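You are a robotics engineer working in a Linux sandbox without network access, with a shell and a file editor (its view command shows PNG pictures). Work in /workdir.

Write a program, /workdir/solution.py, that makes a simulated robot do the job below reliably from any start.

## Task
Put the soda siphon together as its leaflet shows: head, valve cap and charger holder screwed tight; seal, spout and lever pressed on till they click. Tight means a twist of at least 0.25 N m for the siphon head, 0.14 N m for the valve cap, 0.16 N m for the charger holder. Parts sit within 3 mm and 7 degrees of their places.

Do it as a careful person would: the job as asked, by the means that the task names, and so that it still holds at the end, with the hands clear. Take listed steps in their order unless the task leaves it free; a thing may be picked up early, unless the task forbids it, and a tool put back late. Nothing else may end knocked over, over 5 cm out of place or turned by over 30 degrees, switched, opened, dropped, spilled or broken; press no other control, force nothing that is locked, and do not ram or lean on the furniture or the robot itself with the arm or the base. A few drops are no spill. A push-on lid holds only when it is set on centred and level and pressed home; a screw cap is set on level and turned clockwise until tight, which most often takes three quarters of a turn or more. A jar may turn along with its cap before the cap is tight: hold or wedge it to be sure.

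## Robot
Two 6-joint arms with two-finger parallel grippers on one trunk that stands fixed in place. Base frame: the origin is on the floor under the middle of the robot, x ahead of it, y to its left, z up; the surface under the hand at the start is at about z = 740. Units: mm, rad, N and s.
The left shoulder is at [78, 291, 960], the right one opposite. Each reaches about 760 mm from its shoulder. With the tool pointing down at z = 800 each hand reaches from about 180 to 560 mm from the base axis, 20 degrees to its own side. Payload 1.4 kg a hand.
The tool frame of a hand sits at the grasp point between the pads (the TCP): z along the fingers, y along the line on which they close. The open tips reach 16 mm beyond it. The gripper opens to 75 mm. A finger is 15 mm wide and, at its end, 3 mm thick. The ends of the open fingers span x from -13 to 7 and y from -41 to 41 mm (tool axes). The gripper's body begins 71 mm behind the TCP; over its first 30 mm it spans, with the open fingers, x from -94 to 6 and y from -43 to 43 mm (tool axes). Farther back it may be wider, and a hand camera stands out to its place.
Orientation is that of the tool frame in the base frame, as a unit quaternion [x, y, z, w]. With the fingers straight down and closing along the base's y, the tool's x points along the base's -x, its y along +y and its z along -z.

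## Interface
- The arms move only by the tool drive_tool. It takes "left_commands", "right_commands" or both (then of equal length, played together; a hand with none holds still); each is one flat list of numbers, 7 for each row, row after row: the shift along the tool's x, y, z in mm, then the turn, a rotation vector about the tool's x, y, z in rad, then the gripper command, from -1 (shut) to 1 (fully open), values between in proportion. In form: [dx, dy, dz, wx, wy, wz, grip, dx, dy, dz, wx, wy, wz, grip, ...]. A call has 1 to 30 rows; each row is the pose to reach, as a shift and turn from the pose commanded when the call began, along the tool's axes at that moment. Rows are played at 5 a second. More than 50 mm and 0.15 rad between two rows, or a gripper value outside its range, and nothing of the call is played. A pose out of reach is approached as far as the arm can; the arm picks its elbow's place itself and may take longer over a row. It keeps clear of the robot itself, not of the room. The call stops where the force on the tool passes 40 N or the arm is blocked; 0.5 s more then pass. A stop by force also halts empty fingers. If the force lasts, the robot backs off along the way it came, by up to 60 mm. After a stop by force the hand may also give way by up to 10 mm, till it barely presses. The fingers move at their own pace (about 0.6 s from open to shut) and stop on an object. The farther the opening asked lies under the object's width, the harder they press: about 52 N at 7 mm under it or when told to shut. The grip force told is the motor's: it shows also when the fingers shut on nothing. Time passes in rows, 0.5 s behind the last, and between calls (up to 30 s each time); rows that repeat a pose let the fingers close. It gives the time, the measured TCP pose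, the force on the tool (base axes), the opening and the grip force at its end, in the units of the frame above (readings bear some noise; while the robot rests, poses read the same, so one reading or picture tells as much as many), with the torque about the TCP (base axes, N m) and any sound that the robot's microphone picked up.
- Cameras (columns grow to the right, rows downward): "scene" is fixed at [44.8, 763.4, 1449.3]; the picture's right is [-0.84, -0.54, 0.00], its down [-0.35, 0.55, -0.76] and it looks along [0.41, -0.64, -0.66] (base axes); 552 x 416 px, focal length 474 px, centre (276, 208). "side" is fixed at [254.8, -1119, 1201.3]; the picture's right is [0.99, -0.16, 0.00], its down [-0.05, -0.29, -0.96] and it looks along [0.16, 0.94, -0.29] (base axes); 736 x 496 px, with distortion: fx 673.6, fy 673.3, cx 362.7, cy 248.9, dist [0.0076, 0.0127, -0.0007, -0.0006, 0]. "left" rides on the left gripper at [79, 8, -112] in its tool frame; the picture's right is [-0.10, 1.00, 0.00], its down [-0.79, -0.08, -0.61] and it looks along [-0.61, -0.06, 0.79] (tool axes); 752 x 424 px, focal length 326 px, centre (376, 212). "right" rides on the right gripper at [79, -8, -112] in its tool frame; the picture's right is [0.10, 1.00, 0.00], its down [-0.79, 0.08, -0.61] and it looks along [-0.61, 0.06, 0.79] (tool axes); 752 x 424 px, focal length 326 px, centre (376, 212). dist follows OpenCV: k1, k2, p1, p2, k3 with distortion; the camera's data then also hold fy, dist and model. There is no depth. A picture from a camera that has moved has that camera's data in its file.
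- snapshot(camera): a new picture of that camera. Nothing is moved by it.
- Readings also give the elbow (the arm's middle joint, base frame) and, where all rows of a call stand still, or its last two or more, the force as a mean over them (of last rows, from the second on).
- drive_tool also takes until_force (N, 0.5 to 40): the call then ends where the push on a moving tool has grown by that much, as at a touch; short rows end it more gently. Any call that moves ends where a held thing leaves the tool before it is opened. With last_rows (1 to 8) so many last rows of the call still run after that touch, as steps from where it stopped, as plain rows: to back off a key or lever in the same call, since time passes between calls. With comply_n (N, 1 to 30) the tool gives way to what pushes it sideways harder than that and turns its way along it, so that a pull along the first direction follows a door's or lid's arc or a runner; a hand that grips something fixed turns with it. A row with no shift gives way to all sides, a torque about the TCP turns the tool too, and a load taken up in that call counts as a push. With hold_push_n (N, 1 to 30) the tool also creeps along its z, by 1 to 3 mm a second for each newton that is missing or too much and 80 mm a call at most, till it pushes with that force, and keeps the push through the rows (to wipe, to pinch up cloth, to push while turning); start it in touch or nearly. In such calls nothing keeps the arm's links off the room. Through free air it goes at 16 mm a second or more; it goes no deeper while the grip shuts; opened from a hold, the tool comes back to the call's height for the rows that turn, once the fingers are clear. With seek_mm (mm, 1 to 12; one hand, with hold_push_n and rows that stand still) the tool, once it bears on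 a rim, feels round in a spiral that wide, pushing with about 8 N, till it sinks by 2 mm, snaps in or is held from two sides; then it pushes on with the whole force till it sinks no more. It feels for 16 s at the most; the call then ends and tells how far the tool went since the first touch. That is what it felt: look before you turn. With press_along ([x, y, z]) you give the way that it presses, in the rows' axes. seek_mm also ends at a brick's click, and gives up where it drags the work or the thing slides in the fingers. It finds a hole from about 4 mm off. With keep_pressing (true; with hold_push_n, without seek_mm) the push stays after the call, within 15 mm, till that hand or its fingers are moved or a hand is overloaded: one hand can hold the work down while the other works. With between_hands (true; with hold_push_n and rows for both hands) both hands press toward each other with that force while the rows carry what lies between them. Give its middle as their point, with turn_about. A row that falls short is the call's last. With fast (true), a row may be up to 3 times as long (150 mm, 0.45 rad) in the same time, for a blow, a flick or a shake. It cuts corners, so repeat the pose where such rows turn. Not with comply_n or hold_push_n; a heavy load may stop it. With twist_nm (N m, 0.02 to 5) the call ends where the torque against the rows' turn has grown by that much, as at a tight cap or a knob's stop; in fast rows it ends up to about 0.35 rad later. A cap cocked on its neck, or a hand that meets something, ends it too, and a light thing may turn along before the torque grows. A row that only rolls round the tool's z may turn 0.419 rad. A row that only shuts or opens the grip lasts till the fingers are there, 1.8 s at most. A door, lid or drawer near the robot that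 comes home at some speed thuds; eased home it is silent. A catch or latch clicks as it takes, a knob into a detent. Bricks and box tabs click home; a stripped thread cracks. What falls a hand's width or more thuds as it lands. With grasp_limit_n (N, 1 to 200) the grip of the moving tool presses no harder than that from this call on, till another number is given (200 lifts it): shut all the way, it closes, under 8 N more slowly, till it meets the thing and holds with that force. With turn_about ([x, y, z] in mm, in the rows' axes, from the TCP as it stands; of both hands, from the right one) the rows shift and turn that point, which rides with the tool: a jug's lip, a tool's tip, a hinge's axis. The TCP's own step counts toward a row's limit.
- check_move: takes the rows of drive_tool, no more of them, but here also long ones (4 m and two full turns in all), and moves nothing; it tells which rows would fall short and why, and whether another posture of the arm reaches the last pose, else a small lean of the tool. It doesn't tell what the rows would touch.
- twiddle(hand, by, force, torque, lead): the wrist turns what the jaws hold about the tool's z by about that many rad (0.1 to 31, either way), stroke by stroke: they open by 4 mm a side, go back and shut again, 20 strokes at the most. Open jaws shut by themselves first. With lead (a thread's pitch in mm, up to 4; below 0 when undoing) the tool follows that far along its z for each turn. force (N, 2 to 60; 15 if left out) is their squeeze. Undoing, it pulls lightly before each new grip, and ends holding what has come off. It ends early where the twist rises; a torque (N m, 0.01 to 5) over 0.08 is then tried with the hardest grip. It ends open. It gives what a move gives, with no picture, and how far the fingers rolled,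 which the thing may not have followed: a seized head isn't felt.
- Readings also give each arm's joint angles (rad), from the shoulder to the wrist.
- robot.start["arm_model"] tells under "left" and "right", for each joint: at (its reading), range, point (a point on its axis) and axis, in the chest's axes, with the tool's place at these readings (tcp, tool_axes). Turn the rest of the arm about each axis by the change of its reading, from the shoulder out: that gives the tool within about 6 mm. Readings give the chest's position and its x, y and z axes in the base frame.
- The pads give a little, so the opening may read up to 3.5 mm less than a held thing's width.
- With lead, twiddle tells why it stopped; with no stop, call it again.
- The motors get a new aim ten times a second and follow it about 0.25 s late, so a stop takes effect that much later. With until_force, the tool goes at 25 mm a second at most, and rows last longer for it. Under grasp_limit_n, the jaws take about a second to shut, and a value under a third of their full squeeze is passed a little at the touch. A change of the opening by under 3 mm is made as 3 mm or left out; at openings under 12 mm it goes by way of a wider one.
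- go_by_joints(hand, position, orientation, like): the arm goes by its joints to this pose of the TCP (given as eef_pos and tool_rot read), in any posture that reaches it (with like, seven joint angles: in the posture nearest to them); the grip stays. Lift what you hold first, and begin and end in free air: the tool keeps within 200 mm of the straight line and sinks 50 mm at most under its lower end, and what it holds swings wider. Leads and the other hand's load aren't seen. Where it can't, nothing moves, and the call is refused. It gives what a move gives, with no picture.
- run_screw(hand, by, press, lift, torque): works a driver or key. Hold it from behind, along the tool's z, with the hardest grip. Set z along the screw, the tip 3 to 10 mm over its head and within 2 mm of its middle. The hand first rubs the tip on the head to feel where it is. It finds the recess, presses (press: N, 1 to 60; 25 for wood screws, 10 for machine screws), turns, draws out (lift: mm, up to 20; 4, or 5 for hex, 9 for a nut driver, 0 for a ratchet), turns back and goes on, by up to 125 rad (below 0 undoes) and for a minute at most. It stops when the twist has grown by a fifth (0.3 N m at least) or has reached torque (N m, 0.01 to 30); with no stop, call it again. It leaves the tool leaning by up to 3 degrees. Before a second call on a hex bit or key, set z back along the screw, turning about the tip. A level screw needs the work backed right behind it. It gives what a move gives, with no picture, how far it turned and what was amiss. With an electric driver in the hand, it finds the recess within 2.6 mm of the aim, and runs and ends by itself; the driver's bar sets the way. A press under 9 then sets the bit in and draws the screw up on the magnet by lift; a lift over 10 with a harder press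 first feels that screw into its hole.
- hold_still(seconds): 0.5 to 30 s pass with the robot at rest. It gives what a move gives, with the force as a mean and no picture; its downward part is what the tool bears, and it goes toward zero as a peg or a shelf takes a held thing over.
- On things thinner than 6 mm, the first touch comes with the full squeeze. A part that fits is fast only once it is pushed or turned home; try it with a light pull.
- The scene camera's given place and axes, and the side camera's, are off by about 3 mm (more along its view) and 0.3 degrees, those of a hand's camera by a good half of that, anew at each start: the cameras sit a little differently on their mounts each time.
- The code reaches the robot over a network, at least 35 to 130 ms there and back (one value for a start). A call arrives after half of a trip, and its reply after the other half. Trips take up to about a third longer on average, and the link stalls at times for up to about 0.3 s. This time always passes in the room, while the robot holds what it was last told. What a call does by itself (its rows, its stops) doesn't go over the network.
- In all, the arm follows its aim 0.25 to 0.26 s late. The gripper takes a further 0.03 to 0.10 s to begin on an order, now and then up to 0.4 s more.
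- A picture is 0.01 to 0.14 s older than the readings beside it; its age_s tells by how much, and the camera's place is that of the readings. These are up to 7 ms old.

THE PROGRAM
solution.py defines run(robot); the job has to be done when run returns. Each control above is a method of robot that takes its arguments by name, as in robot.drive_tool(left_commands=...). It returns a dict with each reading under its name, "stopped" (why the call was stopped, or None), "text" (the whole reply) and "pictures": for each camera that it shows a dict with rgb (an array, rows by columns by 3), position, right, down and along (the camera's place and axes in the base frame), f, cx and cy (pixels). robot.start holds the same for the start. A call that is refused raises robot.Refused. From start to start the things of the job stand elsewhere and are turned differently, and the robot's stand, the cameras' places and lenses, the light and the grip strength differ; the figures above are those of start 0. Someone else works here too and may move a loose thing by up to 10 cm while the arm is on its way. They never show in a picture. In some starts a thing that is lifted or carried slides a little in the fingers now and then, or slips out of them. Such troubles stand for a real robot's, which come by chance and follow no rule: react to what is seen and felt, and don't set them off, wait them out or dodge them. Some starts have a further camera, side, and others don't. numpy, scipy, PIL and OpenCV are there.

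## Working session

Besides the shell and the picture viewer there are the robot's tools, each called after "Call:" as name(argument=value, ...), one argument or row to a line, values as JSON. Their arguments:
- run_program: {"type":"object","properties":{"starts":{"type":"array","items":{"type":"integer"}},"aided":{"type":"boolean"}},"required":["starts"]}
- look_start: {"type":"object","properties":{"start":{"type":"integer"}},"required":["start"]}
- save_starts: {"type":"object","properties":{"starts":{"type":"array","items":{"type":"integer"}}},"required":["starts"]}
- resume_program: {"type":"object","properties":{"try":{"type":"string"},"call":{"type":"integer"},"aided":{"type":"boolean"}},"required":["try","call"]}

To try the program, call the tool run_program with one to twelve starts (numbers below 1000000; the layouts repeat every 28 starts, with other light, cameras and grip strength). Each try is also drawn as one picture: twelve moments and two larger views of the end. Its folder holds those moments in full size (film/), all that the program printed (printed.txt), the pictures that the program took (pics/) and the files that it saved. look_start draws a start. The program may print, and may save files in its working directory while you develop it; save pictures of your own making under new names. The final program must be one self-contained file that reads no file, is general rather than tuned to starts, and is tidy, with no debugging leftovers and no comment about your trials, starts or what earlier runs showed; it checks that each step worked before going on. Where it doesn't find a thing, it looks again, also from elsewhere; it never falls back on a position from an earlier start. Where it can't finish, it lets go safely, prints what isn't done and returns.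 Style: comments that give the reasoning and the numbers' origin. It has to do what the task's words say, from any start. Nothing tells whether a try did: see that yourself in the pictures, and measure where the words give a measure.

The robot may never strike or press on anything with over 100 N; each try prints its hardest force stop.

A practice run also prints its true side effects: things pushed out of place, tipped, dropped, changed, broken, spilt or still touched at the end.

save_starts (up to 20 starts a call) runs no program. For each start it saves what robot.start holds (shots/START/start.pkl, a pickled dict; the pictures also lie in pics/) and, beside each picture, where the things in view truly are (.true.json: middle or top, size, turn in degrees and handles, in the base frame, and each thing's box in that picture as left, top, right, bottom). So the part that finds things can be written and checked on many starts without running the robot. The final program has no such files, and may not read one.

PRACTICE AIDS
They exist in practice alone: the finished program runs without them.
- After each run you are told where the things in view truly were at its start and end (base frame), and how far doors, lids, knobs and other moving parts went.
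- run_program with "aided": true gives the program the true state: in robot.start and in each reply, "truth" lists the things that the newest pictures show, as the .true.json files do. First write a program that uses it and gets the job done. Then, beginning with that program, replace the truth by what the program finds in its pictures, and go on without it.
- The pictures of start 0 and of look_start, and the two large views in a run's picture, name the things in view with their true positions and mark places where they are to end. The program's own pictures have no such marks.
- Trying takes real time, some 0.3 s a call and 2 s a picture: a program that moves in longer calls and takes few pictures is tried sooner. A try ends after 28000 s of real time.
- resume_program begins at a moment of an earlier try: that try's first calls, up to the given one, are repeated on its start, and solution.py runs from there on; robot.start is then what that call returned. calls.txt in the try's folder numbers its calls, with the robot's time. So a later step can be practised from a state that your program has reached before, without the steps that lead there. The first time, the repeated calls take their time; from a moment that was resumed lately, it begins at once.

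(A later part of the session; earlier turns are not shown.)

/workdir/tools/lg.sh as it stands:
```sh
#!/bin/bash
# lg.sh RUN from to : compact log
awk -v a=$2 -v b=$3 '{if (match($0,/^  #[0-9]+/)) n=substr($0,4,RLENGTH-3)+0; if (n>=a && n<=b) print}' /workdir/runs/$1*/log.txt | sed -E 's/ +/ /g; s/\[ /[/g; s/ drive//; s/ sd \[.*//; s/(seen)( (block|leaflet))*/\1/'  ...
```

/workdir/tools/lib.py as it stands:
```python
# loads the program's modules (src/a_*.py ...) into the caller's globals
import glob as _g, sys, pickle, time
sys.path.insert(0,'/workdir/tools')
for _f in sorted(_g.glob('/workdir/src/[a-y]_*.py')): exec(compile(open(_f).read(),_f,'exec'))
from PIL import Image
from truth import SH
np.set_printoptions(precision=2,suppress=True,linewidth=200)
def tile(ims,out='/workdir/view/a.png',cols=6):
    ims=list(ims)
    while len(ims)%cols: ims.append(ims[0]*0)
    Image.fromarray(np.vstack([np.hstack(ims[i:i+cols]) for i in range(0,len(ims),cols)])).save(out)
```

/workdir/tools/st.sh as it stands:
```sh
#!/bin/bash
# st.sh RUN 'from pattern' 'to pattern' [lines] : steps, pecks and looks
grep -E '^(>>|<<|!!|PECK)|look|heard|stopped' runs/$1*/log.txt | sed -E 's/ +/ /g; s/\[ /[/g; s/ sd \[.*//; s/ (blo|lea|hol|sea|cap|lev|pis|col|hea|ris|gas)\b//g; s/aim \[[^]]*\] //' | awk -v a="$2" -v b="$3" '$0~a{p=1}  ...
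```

```bash
cd /workdir && grep -a '<< release seal\|<< press seal' runs/05[12]_*/log.txt runs/04[789]_*/log.txt | sed -E 's/runs.//; s/.log.txt:<< / /; s/, .head.*//; s/ +/ /g' | cut -c1-150
```

```text
051_start2968 release seal [ 0.1 0.3 1.9 -0.3 -0.2] yaw -68.6 {}
051_start2968 press seal [-0. 0.1 0.7 -0.2 -0. ] yaw -68.6 {}
051_start2969 release seal [ 0.2 0.1 1.9 -0.2 0.3] yaw 17.0 {}
051_start2969 press seal [ 0.4 0.1 0.7 -0.2 0.4] yaw 17.2 {}
051_start2973 release seal [ 0.4 0.6 1.9 0.2 -1.2] yaw -80.6 {}
051_start2973 press seal [ 0.3 0.2 0.8 -0.2 0.4] yaw -80.7 {}
051_start2976 release seal [-0.1 0.2 1.9 -0.6 0.1] yaw -142.7 {}
051_start2976 press seal [-0.1 -0.1 0.7 -0.5 0.6] yaw -142.7 {}
051_start2982 release seal [ 0.2 0.6 1.9 -0.6 -0.3] yaw -109.2 {}
051_start2982 press seal [ 0.2 0.4 0.8 0. -0.6] yaw -109.2 {}
051_start2983 release seal [ 0.2 0.3 1.8 -0.4 -0.8] yaw -95.9 {}
051_start2983 press seal [-0.1 0.1 0.8 0.4 0.6] yaw -95.9 {}
051_start2985 release seal [ 0.3 0.1 2. -0.1 -1.1] yaw -117.0 {}
051_start2985 press seal [-0. 0.1 0.7 -0.3 0.6] yaw -117.1 {}
051_start2999 release seal [ 0.2 0.2 1.7 0.5 -0.4] yaw -19.7 {}
051_start2999 press seal [ 0.3 0.1 0.8 0.2 -0.6] yaw -19.7 {}
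052_start2996 release seal [ 0.5 0.6 2.2 -0.4 -0.4] yaw -36.5 {'seal': ([390.0, 204.0, 957.0], [952.0, 962.0], 0, -104.0)
052_start2996 press seal [ 0.2 0.4 1. -0.2 0.7] yaw -36.4 {'seal': ([390.0, 204.0, 956.0], [951.0, 961.0], 0, -104.0)
052_start2997 release seal [-0.3 0.4 0.2 0.1 0.1] yaw -114.5 {'seal': ([355.0, 5.0, 956.0], [951.0, 961.0], 180, -141.0)
052_start3000 release seal [ 0.3 0.4 2. -0.4 0.1] yaw -69.9 {'seal': ([422.0, -31.0, 957.0], [952.0, 962.0], 0, 83.0)
052_start3000 press seal [ 0.3 0.1 0.6 -0.1 0.2] yaw -69.9 {'seal': ([422.0, -31.0, 956.0], [951.0, 961.0], 0, 84.0)
052_start3004 release seal [ 0.5 0.2 2. -0.2 0.4] yaw -84.2 {'seal': ([407.0, -154.0, 957.0], [952.0, 962.0], 0, 111.0)
052_start3004 press seal [ 0.3 -0. 0.8 -1. 1.4] yaw -84.2 {'seal': ([407.0, -154.0, 956.0], [951.0, 961.0], 0, 111.0)
052_start3008 release seal [ 0.1 -0. 2.3 1. 0.4] yaw -172.3 {'seal': ([380.0, -11.0, 957.0], [952.0, 962.0], 0, 5.0)
052_start3008 press seal [-0. -0.4 0.5 1.3 1.1] yaw -172.2 {'seal': ([381.0, -11.0, 956.0], [951.0, 961.0], 0, 5.0)
052_start3009 release seal [ 0.3 0.2 1.9 -1.1 1.1] yaw -49.3 {'seal': ([372.0, -220.0, 745.0], [740.0, 750.0], 0, -72.0)
052_start3009 press seal [ 0.4 0.1 0.7 -0.4 -0.2] yaw -49.4 {'seal': ([372.0, -220.0, 745.0], [740.0, 750.0], 0, -72.0)
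052_start3012 release seal [ 0.3 -0.2 1.7 -0.5 0.9] yaw 99.7 {'seal': ([333.0, -85.0, 957.0], [952.0, 962.0], 0, -36.0)
052_start3012 press seal [ 0.1 -0.1 0.7 -0.5 0.6] yaw 99.6 {'seal': ([332.0, -85.0, 956.0], [951.0, 961.0], 0, -36.0)
052_start3016 release seal [ 0.4 0.1 1.9 -1.2 -0.9] yaw 119.2 {'seal': ([391.0, 293.0, 957.0], [952.0, 962.0], 0, -177.0)
052_start3016 press seal [ 0.1 0.1 0.8 -0.3 -0.2] yaw 119.4 {'seal': ([391.0, 293.0, 956.0], [951.0, 961.0], 0, -177.0)
052_start3018 release seal [ 0.2 0.4 3.5 -2.5 1.4] yaw -41.0 {'seal': ([315.0, 205.0, 961.0], [951.0, 971.0], 24, -141.0)
047_start2923 release seal [ 0.3 -0.6 1.9 0. -0.5] yaw 89.0 {'seal': ([409.0, 289.0, 957.0], [952.0, 962.0], 0, -68.0)
047_start2923 press seal [-0.1 -0.2 0.7 -0.5 -0.6] yaw 89.0 {'seal': ([409.0, 289.0, 956.0], [951.0, 961.0], 0, -68.0)
047_start2924 release seal [ 0.1 -0.2 2.6 -2.1 -1.9] yaw -39.3 {'seal': ([383.0, -16.0, 957.0], [952.0, 962.0], 0, 0.0)
047_start2924 press seal [ 0.3 -0.4 0.5 0.5 -1.3] yaw -39.0 {'seal': ([383.0, -16.0, 956.0], [951.0, 961.0], 0, 0.0)
047_start2925 release seal [ 1. -0.2 -1.5 -4.5 2.3] yaw 174.9 {'seal': ([292.0, -147.0, 957.0], [952.0, 962.0], 0, -178.0)
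047_start2925 press seal [ 0.2 0.2 0.4 -1.5 -0.7] yaw 174.9 {'seal': ([292.0, -147.0, 956.0], [951.0, 961.0], 0, -177.0)
047_start2929 release seal [ 0.2 0.2 1.8 -0.6 0.8] yaw -109.4 {'seal': ([257.0, 41.0, 957.0], [952.0, 962.0], 0, 120.0)
047_start2929 press seal [-0.1 0.1 0.6 -1. -0.2] yaw -109.2 {'seal': ([257.0, 41.0, 956.0], [951.0, 961.0], 0, 119.0)
047_start2932 release seal [ 0.2 0.2 1.9 -0.6 -0.7] yaw -95.5 {'seal': ([299.0, 319.0, 957.0], [952.0, 962.0], 0, 72.0)
047_start2932 press seal [ 0.1 0.2 0.9 -1.4 -0.1] yaw -95.6 {'seal': ([299.0, 319.0, 956.0], [951.0, 961.0], 0, 72.0)
047_start2933 release seal [ 0.3 -0. 1.8 -0.9 0.6] yaw -30.0 {'seal': ([397.0, 58.0, 957.0], [952.0, 962.0], 0, -83.0)
047_start2933 press seal [ 0.1 -0.1 0.8 -0.6 0.1] yaw -30.1 {'seal': ([397.0, 58.0, 956.0], [951.0, 961.0], 0, -81.0)
047_start2934 release seal [ 0.1 -0.6 1.8 -0.8 -0.1] yaw 109.2 {'seal': ([296.0, 125.0, 957.0], [952.0, 962.0], 0, 112.0)
047_start2934 press seal [-0. -0.3 0.8 -0.2 0.9] yaw 109.2 {'seal': ([297.0, 125.0, 956.0], [951.0, 961.0], 0, 112.0)
048_start2940 release seal [ 0.2 0.2 1.8 1. -0.4] yaw 45.3 {'seal': ([457.0, 207.0, 957.0], [952.0, 962.0], 0, -108.0)
048_start2940 press seal [ 0.1 0.2 0.9 -0.4 -0.1] yaw 45.3 {'seal': ([457.0, 207.0, 956.0], [951.0, 961.0], 0, -108.0)
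048_start2942 release seal [ 0.1 0.4 1.7 -0.4 -0.5] yaw -5.4 {'seal': ([325.0, 199.0, 957.0], [952.0, 962.0], 0, -41.0)
048_start2942 press seal [-0. 0.1 0.6 -0.2 0.6] yaw -5.3 {'seal': ([325.0, 198.0, 956.0], [951.0, 961.0], 0, -40.0)
048_start2943 release seal [ 0.6 -0.4 1.8 -1.2 0.9] yaw -100.1 {'seal': ([391.0, -208.0, 957.0], [952.0, 962.0], 0, -55.0)
048_start2943 press seal [ 0.2 -0.3 0.8 -0.4 -0. ] yaw -100.3 {'seal': ([391.0, -208.0, 956.0], [951.0, 961.0], 0, -55.0)
048_start2944 release seal [ 0.1 0.3 2.2 -1.5 0.1] yaw 45.8 {'seal': ([405.0, -23.0, 957.0], [952.0, 962.0], 0, -147.0)
048_start2944 press seal [ 0.2 0.2 0.8 -0.3 0.2] yaw 45.8 {'seal': ([405.0, -23.0, 956.0], [951.0, 961.0], 0, -147.0)
048_start2947 release seal [ 0.1 0.9 1.9 0.1 -0.7] yaw -37.8 {'seal': ([370.0, 241.0, 957.0], [952.0, 962.0], 0, -37.0)
048_start2947 press seal [ 0.1 0.4 0.8 -1.1 0.4] yaw -37.8 {'seal': ([370.0, 241.0, 956.0], [951.0, 961.0], 0, -37.0)
048_start2948 release seal [-0.1 0.3 2. -0.8 -0.2] yaw -148.4 {'seal': ([243.0, -174.0, 957.0], [952.0, 962.0], 0, 142.0)
048_start2948 press seal [-0.2 -0.1 0.6 -0.3 0.8] yaw -148.3 {'seal': ([243.0, -174.0, 956.0], [951.0, 961.0], 0, 142.0)
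048_start2949 release seal [-0.2 0.1 2. -0.3 -0.6] yaw 53.2 {'seal': ([286.0, -202.0, 957.0], [952.0, 962.0], 0, -77.0)
048_start2949 press seal [-0.1 0.1 0.7 -1. 0.2] yaw 53.1 {'seal': ([285.0, -202.0, 956.0], [951.0, 961.0], 0, -77.0)
048_start2950 release seal [ 0. -0.3 1.8 -0.3 0.1] yaw -96.0 {'seal': ([387.0, 42.0, 957.0], [952.0, 962.0], 0, 38.0)
048_start2950 press seal [ 0.2 -0. 0.7 -0.2 -0.2] yaw -96.1 {'seal': ([387.0, 42.0, 956.0], [951.0, 961.0], 0, 38.0)
049_start2954 release seal [-0. -0. 1.8 0.4 -0.9] yaw -100.8 {'seal': ([386.0, 106.0, 957.0], [952.0, 962.0], 0, -24.0)
049_start2954 press seal [0.2 0. 0.9 0.1 1.5] yaw -100.8 {'seal': ([386.0, 106.0, 956.0], [951.0, 961.0], 0, -23.0)
049_start2955 release seal [-0.6 0.6 2.3 -0.4 -0.5] yaw -156.4 {'seal': ([352.0, 200.0, 957.0], [952.0, 962.0], 0, 41.0)
049_start2955 press seal [-0.2 0.4 0.9 -0.4 -0.7] yaw -156.5 {'seal': ([353.0, 200.0, 956.0], [951.0, 961.0], 0, 41.0)
049_start2956 release seal [ 0.6 -0.2 1.9 -1.1 0.9] yaw 94.5 {'seal': ([332.0, -91.0, 957.0], [952.0, 962.0], 0, -52.0)
049_start2956 press seal [ 0.4 -0.4 0.3 -1.7 2.6] yaw 94.3 {'seal': ([331.0, -91.0, 956.0], [951.0, 961.0], 0, -52.0)
049_start2963 release seal [-0.1 0.6 1.9 -0.2 0.6] yaw -99.3 {'seal': ([399.0, -76.0, 957.0], [952.0, 962.0], 0, 143.0)
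049_start2963 press seal [ 0.2 0.4 0.8 -0.5 0.2] yaw -99.4 {'seal': ([400.0, -76.0, 956.0], [951.0, 961.0], 0, 144.0)
049_start2964 release seal [ 0.2 -0.1 1.7 -0.2 0.2] yaw 71.0 {'seal': ([364.0, 111.0, 957.0], [952.0, 962.0], 0, 77.0)
049_start2964 press seal [ 0.2 0.1 0.5 -0.3 -0.2] yaw 70.8 {'seal': ([364.0, 111.0, 956.0], [951.0, 961.0], 0, 77.0)
049_start2965 release seal [ 0.3 0.1 2. -0.5 -0.1] yaw 99.2 {'seal': ([340.0, 70.0, 957.0], [952.0, 962.0], 0, 59.0)
049_start2965 press seal [ 0.3 0.2 0.5 -0.3 -0.6] yaw 99.2 {'seal': ([340.0, 70.0, 956.0], [951.0, 961.0], 0, 59.0)
049_start2966 release seal [ 0.6 -0.4 2. -0.4 0.1] yaw 110.5 {'seal': ([382.0, 45.0, 957.0], [952.0, 962.0], 0, 23.0)
049_start2966 press seal [ 0.4 -0.2 0.6 -0.5 1.1] yaw 110.7 {'seal': ([382.0, 45.0, 956.0], [951.0, 961.0], 0, 23.0)
049_start2967 release seal [ 0.3 -0.1 1.8 -0.5 0.1] yaw 79.3 {'seal': ([439.0, 157.0, 957.0], [952.0, 962.0], 0, 24.0)
049_start2967 press seal [0.2 0. 0.5 0.2 0.4] yaw 79.0 {'seal': ([438.0, 157.0, 956.0], [951.0, 961.0], 0, 23.0)
049_start2971 release seal [-0.1 0.2 1.9 -0.1 -0.1] yaw -113.9 {'seal': ([343.0, 313.0, 957.0], [952.0, 962.0], 0, 72.0)
049_start2971 press seal [ 0.2 0.3 0.9 -1. 0.2] yaw -114.0 {'seal': ([343.0, 313.0, 956.0], [951.0, 961.0], 0, 72.0)
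```

```bash
cd /workdir && export OPENBLAS_NUM_THREADS=1 && sed -n '1170,1284p' runs/052_start2997/log.txt | grep -a 'look\|>>' | sed -E 's/ +/ /g; s/ sd \[.*//' | cut -c1-90 | tr '\n' ';'; echo; cat tools/zm.py; grep -a '<< release \(collar\|gasket\|spring\|piston\|sleeve\|cap\|charger\)' runs/052_*/log.txt | grep -a '180\|17[0-9], ' | grep -a -v '\], 0, [-0-9.]*), .head' | cut -c1-200
```

```text
>> mount seal;>> orient seal;>> pick seal; #1007 look r seen SEAL ; #1010 look r seen SEAL ; #1015 look r seen SEAL | seal rel [ 13.23 -153.88 -186.87 -0.06 -0.3 ];>> back_off;>> recover;>> seek seal;>> inspect seal; #1027 look l seen hea | MISSED CHARGER; #1030 look l seen lev | MISSED CHARGER;>> seek charger;>> inspect charger; #1036 look r seen blo SEAL ; #1041 look r seen blo SEAL ;>> mount seal;>> orient seal;>> pick seal; #1047 look r seen blo SEAL ; #1050 look r seen SEAL ; #1058 look r seen SEAL | seal rel [ 152.19 -4.45 -185.85 -0.44 1.94];>> carry seal;>> set_down seal; #1061 look r seen blo SEAL | seal rel [ 80.41 -2.76 -179.77 0.88 0.75]; #1066 look r seen blo SEAL ;>> back_off;>> recover;>> mount seal;>> orient seal;>> pick seal; #1073 look r seen blo SEAL ; #1075 look r seen blo SEAL ; #1080 look r seen blo SEAL | seal rel [ 78.77 1.21 -188.41 -1.69 -1.6 ];>> carry seal;>> watch right 25.421101373657166;
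# zm.py part mm RUN:n .. : raw zoomed crops round a part (believed outline dotted), 5 a row
exec(open('/workdir/tools/lib.py').read())
import glob
part,size=sys.argv[1],float(sys.argv[2]); ims=[]; K=300; dots='-d' in sys.argv
for a in [a for a in sys.argv[3:] if ':' in a]:
  r,ns=a.split(':'); d=glob.glob(f'/workdir/runs/*{r}*')[-1] if '_' not in r else glob.glob(f'/workdir/runs/{r}*')[0]
  for n in map(int,ns.split(',')):
    hand,T,P,G,seen=pickle.load(open(f'{d}/o{n:04d}.pkl','rb'))[:5]
    pic=Picture(dict(rgb=np.array(Image.open(f'{d}/r{n:04d}.png').convert('RGB')),f=326.2,cx=376,cy=212),T)
    m,_,z=part.partition('@'); W=apply(P[m],(0,0,float(z)) if z else SHAPES[m].middle); c=pic.project(W); k=K/size*apply(inv(T),W)[2]/326
    up=pic.project(W+UP)-c; ang=math.atan2(up[0],-up[1]); R=k*np.array([[math.cos(ang),math.sin(ang)],[-math.sin(ang),math.cos(ang)]]); M=np.c_[R,K/2-R@c]
    im=cv2.warpAffine(pic.rgb,M,(K,K),flags=cv2.INTER_CUBIC); im=(255*(im/255.)**.75).astype(np.uint8)
    if dots:
        others=[(SHAPES[o],P[o]) for o in P if o!=m]+[b for h in G for b in gripper(h,*G[h])]
        for q in Outline(pic,SHAPES[m],P[m],others).uv@R.T+M[:,2]: cv2.circle(im,(int(q[0]*16),int(q[1]*16)),14,(255,0,255),-1,cv2.LINE_AA,4)
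    cv2.putText(im,f'{d[-4:]}:{n}{hand[0]} {seen.get(m)}',(3,14),0,.5,(255,255,0),1); ims.append(im)
ims+=[np.zeros_like(ims[0])]*(-len(ims)%5 if len(ims)>5 else 0)
Image.fromarray(np.vstack([np.hstack(ims[i:i+5]) for i in range(0,len(ims),5)])).save('/workdir/view/a.png')
runs/052_start3012/log.txt:<< release spring [0.  0.  0.  0.  0.2] yaw 0.0 {'spring': ([289.0, -55.0, 965.0], [959.0, 972.0], 180, 74.0), 'head': ([302.0, -52.0, 942.0], [911.0, 973.0], 0, -26.0)}
```

```bash
cd /workdir && export OPENBLAS_NUM_THREADS=1 && python tools/zm.py seal 36 052_start2997:1007,1010,1015,1047,1050,1058,1066,1073,1075,1080; for p in collar:3018 gasket:3016 spring:2996 piston:3004 piston:3016 sleeve:3008 cap:3000 cap:3009 charger:3000; do grep -a "<< release ${p%:*}" runs/052_start${p#*:}/log.txt | cut -c1-150; done
```

```text
<< release collar [ 0.7  0.5 -0.1  0.2 -0.3] yaw 51.2 {'collar': ([336.0, 147.0, 902.0], [898.0, 907.0], 0, -12.0), 'head': ([633.0, 105.0, 771.0], [7
<< release gasket [-0.   0.3  1.   0.7 -0.5] yaw 31.0 {'gasket': ([340.0, 271.0, 935.0], [932.0, 938.0], 1, 75.0), 'head': ([460.0, -233.0, 771.0], [7
<< release spring [0.  0.  0.  0.2 0.1] yaw 0.0 {'spring': ([390.0, 152.0, 965.0], [959.0, 972.0], 0, -117.0), 'head': ([380.0, 160.0, 942.0], [911.0,
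<< release piston [-0.   0.   0.2 -0.2 -0.1] yaw 170.6 {'piston': ([392.0, -205.0, 969.0], [951.0, 987.0], 0, 125.0), 'head': ([398.0, -217.0, 942.0],
<< release piston [-0.1  0.6  0.4  1.1  0. ] yaw 100.1 {'piston': ([340.0, 271.0, 969.0], [951.0, 987.0], 0, -76.0), 'head': ([332.0, 280.0, 942.0], [
<< release sleeve [-0.2 -0.5 -0.1  0.1 -0.2] yaw 130.3 {'sleeve': ([334.0, 16.0, 898.0], [869.0, 928.0], 0, 147.0), 'head': ([325.0, 153.0, 771.0], [7
<< release cap [-0.2  0.1  5.2 -0.4 -0.1] yaw 159.5 {'cap': ([397.0, -79.0, 975.0], [968.0, 983.0], 0, -7.0), 'head': ([410.0, -81.0, 942.0], [911.0, 
<< release charger [ 0.6  0.3  0.1 -0.1  0.1] yaw 49.3 {'charger': ([422.0, -31.0, 983.0], [951.0, 1015.0], 0, 166.0), 'head': ([392.0, -63.0, 942.0],
```

View /workdir/view/a.png

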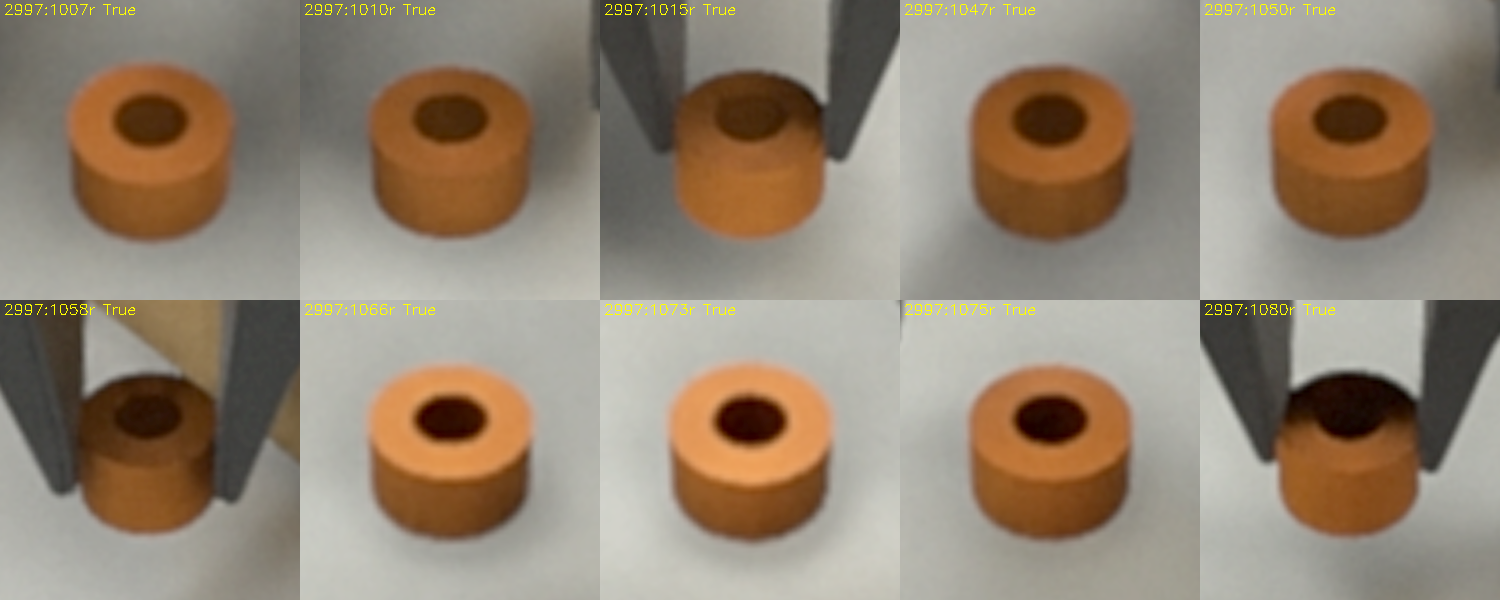

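```bash
cd /workdir && tools/st.sh 052_start3018 'mount seal' 'mount charger' 175 150 | grep -v '^>> \(back_off\|recover\|watch\|orient\)'
```

```text
>> mount seal
>> pick seal
 #968 look l seen SEAL 
 #971 look l seen SEAL 
 #976 look l seen SEAL | seal rel [211.34 -70.32 -185.99 -0.61 0.01]
>> carry seal
>> insert seal
 #982 look l seen HEAD SEAL | seal rel [-2.05 1.87 23.24 1.14 -0.35]
 #983 look r seen HEAD SEAL | seal rel [-2.23 1.96 23.44 1.39 -0.82]
 #986 look l seen HEAD SEAL | seal rel [-0.22 1.18 14.32 -0.13 -0.42]
 #987 look r seen HEAD SEAL | seal rel [-0.33 1.26 14.56 -0.23 -0.53]
PECK seal False from [0.41 0.25 13.52 -0.4 -0.16] to [0.67 -0.11 8.9 -0.61 -0.01]
 #995 look l seen HEAD SEAL | seal rel [0.17 -0.05 14.87 -0.2 -0.05]
 #996 look r seen HEAD SEAL | seal rel [0.08 -0.04 15.01 -0.51 0.03]
PECK seal False from [0.54 -1.19 13.84 -0.29 -0.02] to [-0.46 -0.19 7.95 0.24 -0.34]
 #1007 look l seen HEAD SEAL | seal rel [0.67 -0.52 14.65 3.05 -0.36]
 #1008 look r seen HEAD SEAL | seal rel [0.51 -0.48 14.9 3.06 -0.15]
PECK seal False from [-2.33 0.37 13.33 0.62 0.04] to [-0.42 -0.03 9.62 0.52 0.07]
 #1024 look l seen HEAD SEAL | seal rel [-0.67 -0.51 16.73 0.01 0.02]
 #1025 look r seen HEAD SEAL | seal rel [-0.54 -0.6 16.59 0. 0.16]
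PECK seal True from [-0.66 0.85 12.57 0.19 -0.08] to [-0.03 -0.63 8.77 0.17 -0.23]
 #1031 look l seen HEAD SEAL | seal rel [0.46 -0.03 9.16 -1.24 0.51]
 #1032 look r seen HEAD SEAL | seal rel [0.52 -0.02 9.16 -1.66 0.5 ]
 #1035 look l seen HEAD SEAL | seal rel [0.85 -1.32 13.47 -0.99 -0.73]
 #1036 look r seen HEAD SEAL | seal rel [0.87 -1.31 13.44 -0.83 -0.85]
PECK seal False from [0.27 1.16 14.6 -0.21 -0.78] to [-0.5 -0.12 8.16 0.09 -1. ]
 #1046 look l seen HEAD SEAL | seal rel [1.54 -1.99 14.29 -0.53 -0.52]
 #1047 look r seen HEAD SEAL | seal rel [1.44 -1.99 14.38 -0.43 -0.48]
PECK seal True from [-1.33 0.7 13.72 -0.16 -0.37] to [0.05 0.13 8.14 -0.05 -0.39]
 #1055 look l seen HEAD SEAL | seal rel [0.54 -0. 8.62 -3.72 0.4 ]
 #1056 look r seen HEAD SEAL | seal rel [0.61 0.03 8.64 -4.15 0.43]
 #1059 look l seen HEAD SEAL | seal rel [0.47 0.22 14.72 0.12 -0.38]
 #1060 look r seen HEAD SEAL | seal rel [0.33 0.25 14.91 0.28 -0.24]
PECK seal False from [-1.02 0.69 13.54 0.5 -0.27] to [-0.16 0.41 8.03 0.38 -0.25]
 #1076 look l seen HEAD SEAL | seal rel [-1.41 1. 13.94 0.05 -0.41]
 #1077 look r seen HEAD SEAL | seal rel [-1.33 1.01 13.92 -0.28 -0.65]
PECK seal False from [-1.42 -0.25 13.81 -0.17 -0.69] to [-0.34 -0.9 9.21 -0.5 -0.53]
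 #1085 look l seen HEAD SEAL | seal rel [0.42 -0.94 13.78 0.13 -0.5 ]
 #1086 look r seen HEAD SEAL | seal rel [0.5 -0.93 13.8 -0.16 -0.69]
PECK seal False from [-0.05 -0.22 13.39 0.07 -0.12] to [0.47 0.65 8.35 0.31 -0.13]
 #1096 look l seen HEAD SEAL | seal rel [0.2 0.12 13.76 -1.71 0.23]
 #1097 look r seen HEAD SEAL | seal rel [0.09 0.21 14.06 -2.08 -0.08]
PECK seal True from [-0.25 1.09 15.14 -0.28 -0.38] to [-0.57 -0.01 9.1 0.15 -0.56]
 #1104 look l seen HEAD SEAL | seal rel [-0.95 -0.31 9.75 -0.31 -0.02]
 #1105 look r seen HEAD SEAL | seal rel [-0.83 -0.29 9.72 -0.51 -0.31]
 #1108 look l seen HEAD SEAL | seal rel [0.37 -1.36 13.52 -0.04 -0.48]
 #1109 look r seen HEAD SEAL | seal rel [0.5 -1.38 13.47 -0.29 -0.6 ]
PECK seal True from [-0.14 -0.25 14.41 0.09 -0.53] to [-0.24 -0.2 8.36 0.2 -0.55]
 #1116 look l seen HEAD SEAL | seal rel [0. -0.94 8.92 0.31 0.63]
 #1117 look r seen HEAD SEAL | seal rel [-0.23 -0.79 9.4 0.09 0.5 ]
 #1125 look l seen HEAD SEAL | seal rel [-1.68 1.13 14.53 0.61 0.07]
 #1126 look r seen HEAD SEAL | seal rel [-1.56 1.01 14.29 0.66 0.16]
PECK seal False from [-0.21 0.38 13.21 0.05 -0.09] to [-0.52 -0.11 8.9 -0.18 0.06]
 #1133 look l seen HEAD SEAL | seal rel [0.07 -0.16 14.29 -0.08 -0.44]
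 #1134 look r seen HEAD SEAL | seal rel [-0.01 -0.11 14.4 0.08 -0.39]
PECK seal True from [-0.8 -0.69 14. 0.18 -0.42] to [-0.51 0.02 9.14 0.3 -0.43]
 #1141 look l seen HEAD SEAL | seal rel [-0.64 -0.86 9.47 0.65 -0.24]
 #1142 look r seen HEAD | seal rel [-0.74 -0.79 9.62 0.67 -0.26]
 #1145 look l seen HEAD SEAL | seal rel [0.83 -0.47 12.98 0.58 -0.54]
 #1146 look r seen HEAD SEAL | seal rel [0.89 -0.55 12.88 0.53 -0.57]
PECK seal True from [-0.85 1.33 14.7 0.01 -0.23] to [-0.04 0.22 9.11 0. -0.24]
 #1152 look l seen HEAD SEAL | seal rel [-0.38 0.39 9.43 1.15 0.55]
 #1153 look r seen HEAD | seal rel [-0.3 0.34 9.3 1.12 0.56]
 #1156 look l seen HEAD SEAL | seal rel [-0.3 -0.56 14.03 -0.51 -0.33]
 #1157 look r seen HEAD SEAL | seal rel [-0.28 -0.58 13.99 -0.54 -0.37]
PECK seal True from [-0.67 0.49 13.86 -0.2 -0.41] to [-0.41 0.27 9.13 0.12 -0.58]
 #1163 look l seen HEAD SEAL | seal rel [-0.6 0.29 9.55 -0.3 -0.02]
 #1164 look r seen HEAD | seal rel [-0.56 0.26 9.49 -0.32 -0.02]
 #1172 look l seen HEAD SEAL | seal rel [-1.9 0.25 14.83 0.39 -1.03]
 #1173 look r seen HEAD SEAL | seal rel [-1.48 0.13 14.26 0.17 -0.98]
PECK seal False from [0.7 0.28 12.24 0.12 -0.61] to [-0.3 -0.94 8.75 0.23 -0.64]
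!! insert the seal doesn't go in
!! mount the seal doesn't go in
>> mount seal
>> carry seal
>> set_down seal
 #1186 look l seen SEAL | seal rel [51.28 -202.77 -182.3 -0.33 0.2 ]
 #1191 look l seen SEAL 
!! carry the seal can't be fitted as it was held
!! mount the seal can't be fitted as it was held
>> mount seal
>> pick seal
 #1200 look l seen SEAL 
 #1203 look l seen SEAL 
 #1208 look l seen SEAL | seal rel [52.22 -206.17 -188.14 0.04 0.55]
>> carry seal
>> insert seal
 #1214 look l seen HEAD SEAL | seal rel [-4.21 0.58 23.12 0.25 -0.65]
 #1215 look r seen HEAD SEAL | seal rel [-4.2 0.58 23.04 0.97 -0.97]
 #1218 look l seen HEAD SEAL | seal rel [-1.14 -0.17 14.33 0.59 -0.31]
 #1219 look r seen HEAD SEAL | seal rel [-1.14 -0.14 14.45 0.51 -0.14]
PECK seal False from [0.02 -0.33 13.31 0.19 -0.03] to [0.72 -0.26 9.39 -0.02 0.05]
 #1228 look l seen HEAD SEAL | seal rel [-0.28 -0.31 12.75 0.37 -0.36]
 #1229 look r seen HEAD SEAL | seal rel [0.03 -0.46 12.41 0.13 -0.43]
PECK seal False from [-0.78 0.23 13.32 0.14 -0.42] to [0.51 -0.34 8.66 0.22 -0.56]
 #1239 look l seen HEAD SEAL | seal rel [-0.21 -0.66 13.87 0.28 0.28]
 #1240 look r seen HEAD SEAL | seal rel [-0.43 -0.47 14.31 0.17 0.46]
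PECK seal False from [-0.98 -0.53 14.43 0.06 0.12] to [0.21 -0.13 8.46 0.07 0.14]
 #1252 look l seen HEAD SEAL | seal rel [-1.47 1.38 13.74 -0.09 0.73]
 #1253 look r seen HEAD SEAL | seal rel [-1.55 1.36 13.81 -0.03 1. ]
PECK seal False from [-0.37 -0.78 13.47 -0.28 -0.17] to [0.84 0.11 8.6 -0.28 -0.15]
 #1263 look l seen HEAD SEAL | seal rel [-0.61 -0.03 12.95 -0.03 0.61]
 #1264 look r seen HEAD SEAL | seal rel [-0.81 0.03 13.28 -0.25 1.04]
PECK seal False from [0.35 -1.89 14.86 -0.01 0.23] to [-0.2 0.13 8.85 0.29 0.04]
 #1273 look l seen HEAD SEAL | seal rel [0.1 -0.18 13.93 0.76 -0.16]
 #1274 look r seen HEAD SEAL | seal rel [0.05 -0.16 14.07 0.6 -0.04]
PECK seal True from [-1.83 0.6 13.68 0.13 -0.4 ] to [0.24 0.03 6.09 0.46 -0.84]
 #1283 look l seen HEAD SEAL | seal rel [0.7 0.07 6.81 -0.36 -0.4 ]
 #1284 look r seen HEAD | seal rel [0.78 -0.01 6.68 -0.38 -0.38]
>> release seal
>> sits seal
 #1287 look l seen HEAD | MISSED SEAL
 #1288 look r seen HEAD SEAL 
 #1289 look l seen HEAD SEAL 
 #1290 look r seen HEAD SEAL 
 #1297 look l seen HEAD | MISSED SEAL
 #1301 look l seen HEAD SEAL 
<< sits False False
!! release the seal doesn't sit as it should
!! mount the seal doesn't sit as it should
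>> seek bottle
>> inspect bottle
 #1305 look l seen CHARGER | MISSED
 #1308 look l seen CHARGER 
 #1305 look l seen HEAD BOTTLE 
 #1308 look l seen HEAD BOTTLE 
>> mount seal
>> sits seal
 #1311 look l seen HEAD | MISSED SEAL
 #1315 look l seen HEAD SEAL 
<< sits False False
>> pick seal
 #1319 look l seen HEAD SEAL 
 #1322 look l seen HEAD SEAL 
 #1331 look l seen SEAL | seal rel [3.39 -1.24 18.03 -2.06 0.01]
>> carry seal
>> insert seal
 #1336 look l seen HEAD SEAL | seal rel [-0.89 -0.7 22.68 -2.72 1.47]
 #1337 look r seen HEAD | seal rel [-0.89 -0.72 22.67 -2.74 1.46]
 #1340 look l seen HEAD SEAL | seal rel [-1.28 -0.15 15.28 0.63 -0.13]
 #1341 look r seen HEAD SEAL | seal rel [-0.41 -0.58 14.17 -0.27 0.26]
PECK seal False from [0.13 -0.46 12.9 -0.3 0.13] to [-0.36 0.56 4.69 0.06 -0.3 ]
 #1350 look l seen HEAD SEAL | seal rel [-0.43 0.27 5.21 -2.2 1.55]
 #1351 look r seen HEAD | seal rel [-0.46 0.3 5.26 -2.2 1.54]
>> release seal
>> sits seal
 #1354 look l seen HEAD SEAL 
 #1355 look r seen HEAD | MISSED SEAL
<< sits True False
<< release seal [0.2 0.4 3.5 -2.5 1.4] yaw -41.0 {'seal': ([315.0, 205.0, 961.0], [951.0, 971.0], 24, -141.0), 'head': ([319.0, 162.0, 942.0], [911.0,
>> press seal
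 #1364 look l seen HEAD | MISSED SEAL
 #1365 look r seen HEAD SEAL 
 #1367 look l seen HEAD SEAL 
>> push left
<< push None False
>> sits seal
```

```bash
cd /workdir && export OPENBLAS_NUM_THREADS=1 && python tools/zm.py seal 60 052_start3018:976,986,987,1031,1032,1104,1105,1283,1284,1287,1288,1297,1301,1350,1351,1354,1355,1364,1365,1367; tools/lg.sh 052_start3018 1276 1286 190; tools/lg.sh 052_start3018 988 993 190; tools/lg.sh 052_start3018 1342 1353 190
```

```text
 #1276 2227.4 l n3 [-1.05 0.04 1.72 0. 0. 0. -1. ] -> [315.1, 200.5, 984.3] F [-2.7, 1.2, -0.7] M [-0.05, 0.05, -0.05] w 18.5 6.1 
 #1277 2228.4 l n2 [-0.83 0.04 0.66 0. 0. 0. -1. ] -> [315.2, 200.0, 983.9] F [0.2, 1.2, 2.0] M [0.02, 0.03, -0.07] w 18.5 5.0 
 #1278 2229.5 l n2 [-0.59 0.29 0.63 0. 0. 0. -1. ] -> [315.9, 199.9, 983.0] F [-2.5, 1.7, -1.0] M [-0.05, 0.03, -0.02] w 18.5 5.1 
 #1279 2230.5 l n2 [-0.02 0.07 1.53 0. 0. 0. -1. ] -> [316.5, 199.9, 981.3] F [0.3, 0.5, 1.4] M [-0.04, 0.02, -0.01] w 18.5 5.3 
 #1280 2231.5 l n2 [0.33 -0.14 1.46 0. 0. 0. -1. ] -> [315.6, 199.9, 979.9] F [1.0, 1.0, 2.6] M [-0.02, 0.04, -0.03] w 18.0 2.6 
 #1281 2232.5 l n2 [-0.26 0.13 1.57 0. 0. 0. -1. ] -> [316.5, 200.2, 979.2] F [-1.3, 1.3, 1.1] M [-0.02, 0.06, 0.01] w 18.0 2.6 
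 #1282 2233.5 l n2 [0.19 -0.35 1.48 0. 0. 0. -1. ] -> [316.3, 200.0, 978.0] F [1.2, -0.9, 3.9] M [0.0, 0.03, 0.0] w 18.0 1.9 
PECK seal True aim [0.32 -0.2 ] from [-1.83 0.6 13.68 0.13 -0.4 ] to [0.24 0.03 6.09 0.46 -0.84]
 #1283 look l seen HEAD col blo hol SEAL cap | seal rel [0.7 0.07 6.81 -0.36 -0.4 ]
 #1284 look r seen HEAD col blo lev | seal rel [0.78 -0.01 6.68 -0.38 -0.38]
>> release seal
 #1285 2236.9 l n3 [0. 0. 0. 0. 0. 0. -0.33] -> [316.6, 201.5, 978.0] F [0.1, 0.0, 4.6] M [0.05, 0.07, -0.07] w 24.8 0.0 
 #1286 2238.4 l n4 [-0.84 -1.09 -35.07 0. 0. -0. -0.33] -> [313.7, 200.9, 1010.7] F [0.8, 0.8, -1.9] M [0.0, -0.07, -0.02] w 24.8 0.0 
>> sits seal
 #988 1784.7 l n2 [-0.48 -1.07 1.21 0.01 0. -0. -1. ] -> [316.6, 201.3, 984.3] F [0.7, -0.1, 1.2] M [0.03, 0.02, -0.03] w 17.8 7.0 
 #989 1785.7 l n2 [0.54 -0.26 1.42 0. 0. 0. -1. ] -> [315.6, 200.7, 982.6] F [3.5, -1.0, 0.8] M [0.06, 0.05, -0.01] w 17.8 6.6 
 #990 1786.7 l n2 [0.03 0.32 1.52 0. 0. 0. -1. ] -> [316.8, 200.9, 982.2] F [0.4, -0.5, 1.2] M [0.07, 0.01, 0.0] w 17.8 6.4 
 #991 1787.7 l n2 [0.33 0.04 1.46 0. 0. 0. -1. ] -> [316.9, 200.4, 980.0] F [-0.1, 0.3, 2.9] M [0.02, 0.06, 0.0] w 17.8 5.9 
 #992 1788.9 l n3 [0.95 0.29 1.32 0. 0. 0. -1. ] -> [316.8, 201.0, 979.7] F [3.3, 0.1, 6.6] M [-0.01, 0.08, 0.01] w 17.8 6.2 
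PECK seal False aim [0. 0.] from [0.41 0.25 13.52 -0.4 -0.16] to [0.67 -0.11 8.9 -0.61 -0.01]
 #993 1790.3 l n4 [-0.89 -0.12 -3.9 0. 0. 0. -1. ] -> [317.2, 200.9, 980.6] F [-2.3, 0.1, -1.8] M [0.02, -0.06, -0.03] w 17.8 6.3 
 #1342 2408.9 l n3 [-0.16 0.57 0.75 -0. 0.01 0. -1. ] -> [313.7, 200.9, 986.1] F [-2.0, 0.6, -0.2] M [-0.01, 0.03, 0.01] w 19.0 4.6 
 #1343 2409.9 l n2 [0.39 0.27 1.46 0. 0. 0. -1. ] -> [313.4, 201.6, 983.3] F [1.4, -0.9, 1.6] M [-0.05, 0.04, -0.02] w 19.0 5.1 
 #1344 2410.9 l n2 [-0.05 -0.08 1.52 0. 0. 0. -1. ] -> [313.3, 200.8, 982.8] F [1.8, 0.5, 1.2] M [-0.03, 0.06, 0.0] w 19.0 5.2 
 #1345 2411.9 l n2 [0.13 0.44 1.48 0. 0. 0. -1. ] -> [313.5, 201.3, 981.2] F [0.3, -0.1, 1.6] M [-0.02, 0.01, -0.01] w 19.0 5.0 
 #1346 2412.9 l n2 [0.1 0.04 1.5 0. 0. 0. -1. ] -> [313.2, 201.7, 980.0] F [0.9, 0.1, 1.7] M [-0.01, 0.04, -0.01] w 19.0 5.3 
 #1347 2413.9 l n2 [-0.24 -0.13 1.54 0. 0. 0. -1. ] -> [312.9, 201.2, 979.5] F [0.4, -0.1, 3.0] M [-0.04, 0.06, -0.02] w 19.0 4.5 
 #1348 2414.9 l n2 [0.17 0.04 1.49 0. 0. 0. -1. ] -> [313.2, 201.3, 978.0] F [-2.7, 2.3, 0.1] M [-0.03, 0.06, 0.02] w 18.8 3.3 
 #1349 2415.9 l n2 [0.16 0.04 1.49 0. 0. 0. -1. ] -> [313.3, 201.7, 977.8] F [0.4, 0.2, 3.2] M [-0.01, 0.08, 0.01] w 18.8 3.2 
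PECK seal False aim [0. 0.] from [0.13 -0.46 12.9 -0.3 0.13] to [-0.36 0.56 4.69 0.06 -0.3 ]
 #1350 look l seen HEAD col blo hol SEAL cap | seal rel [-0.43 0.27 5.21 -2.2 1.55]
 #1351 look r seen HEAD col cap | seal rel [-0.46 0.3 5.26 -2.2 1.54]
>> release seal
 #1352 2419.5 l n3 [0. 0. 0. 0. 0. 0. -0.12] -> [313.8, 201.7, 976.2] F [0.1, 0.2, -0.6] M [0.01, 0.01, -0.05] w 32.8 0.1 
 #1353 2420.9 l n4 [-0.83 -1.08 -35.06 -0. -0. 0. -0.12] -> [313.5, 202.3, 1010.8] F [-1.0, 1.3, -2.0] M [-0.01, 0.0, 0.01] w 32.8 0.0 
>> sits seal
```

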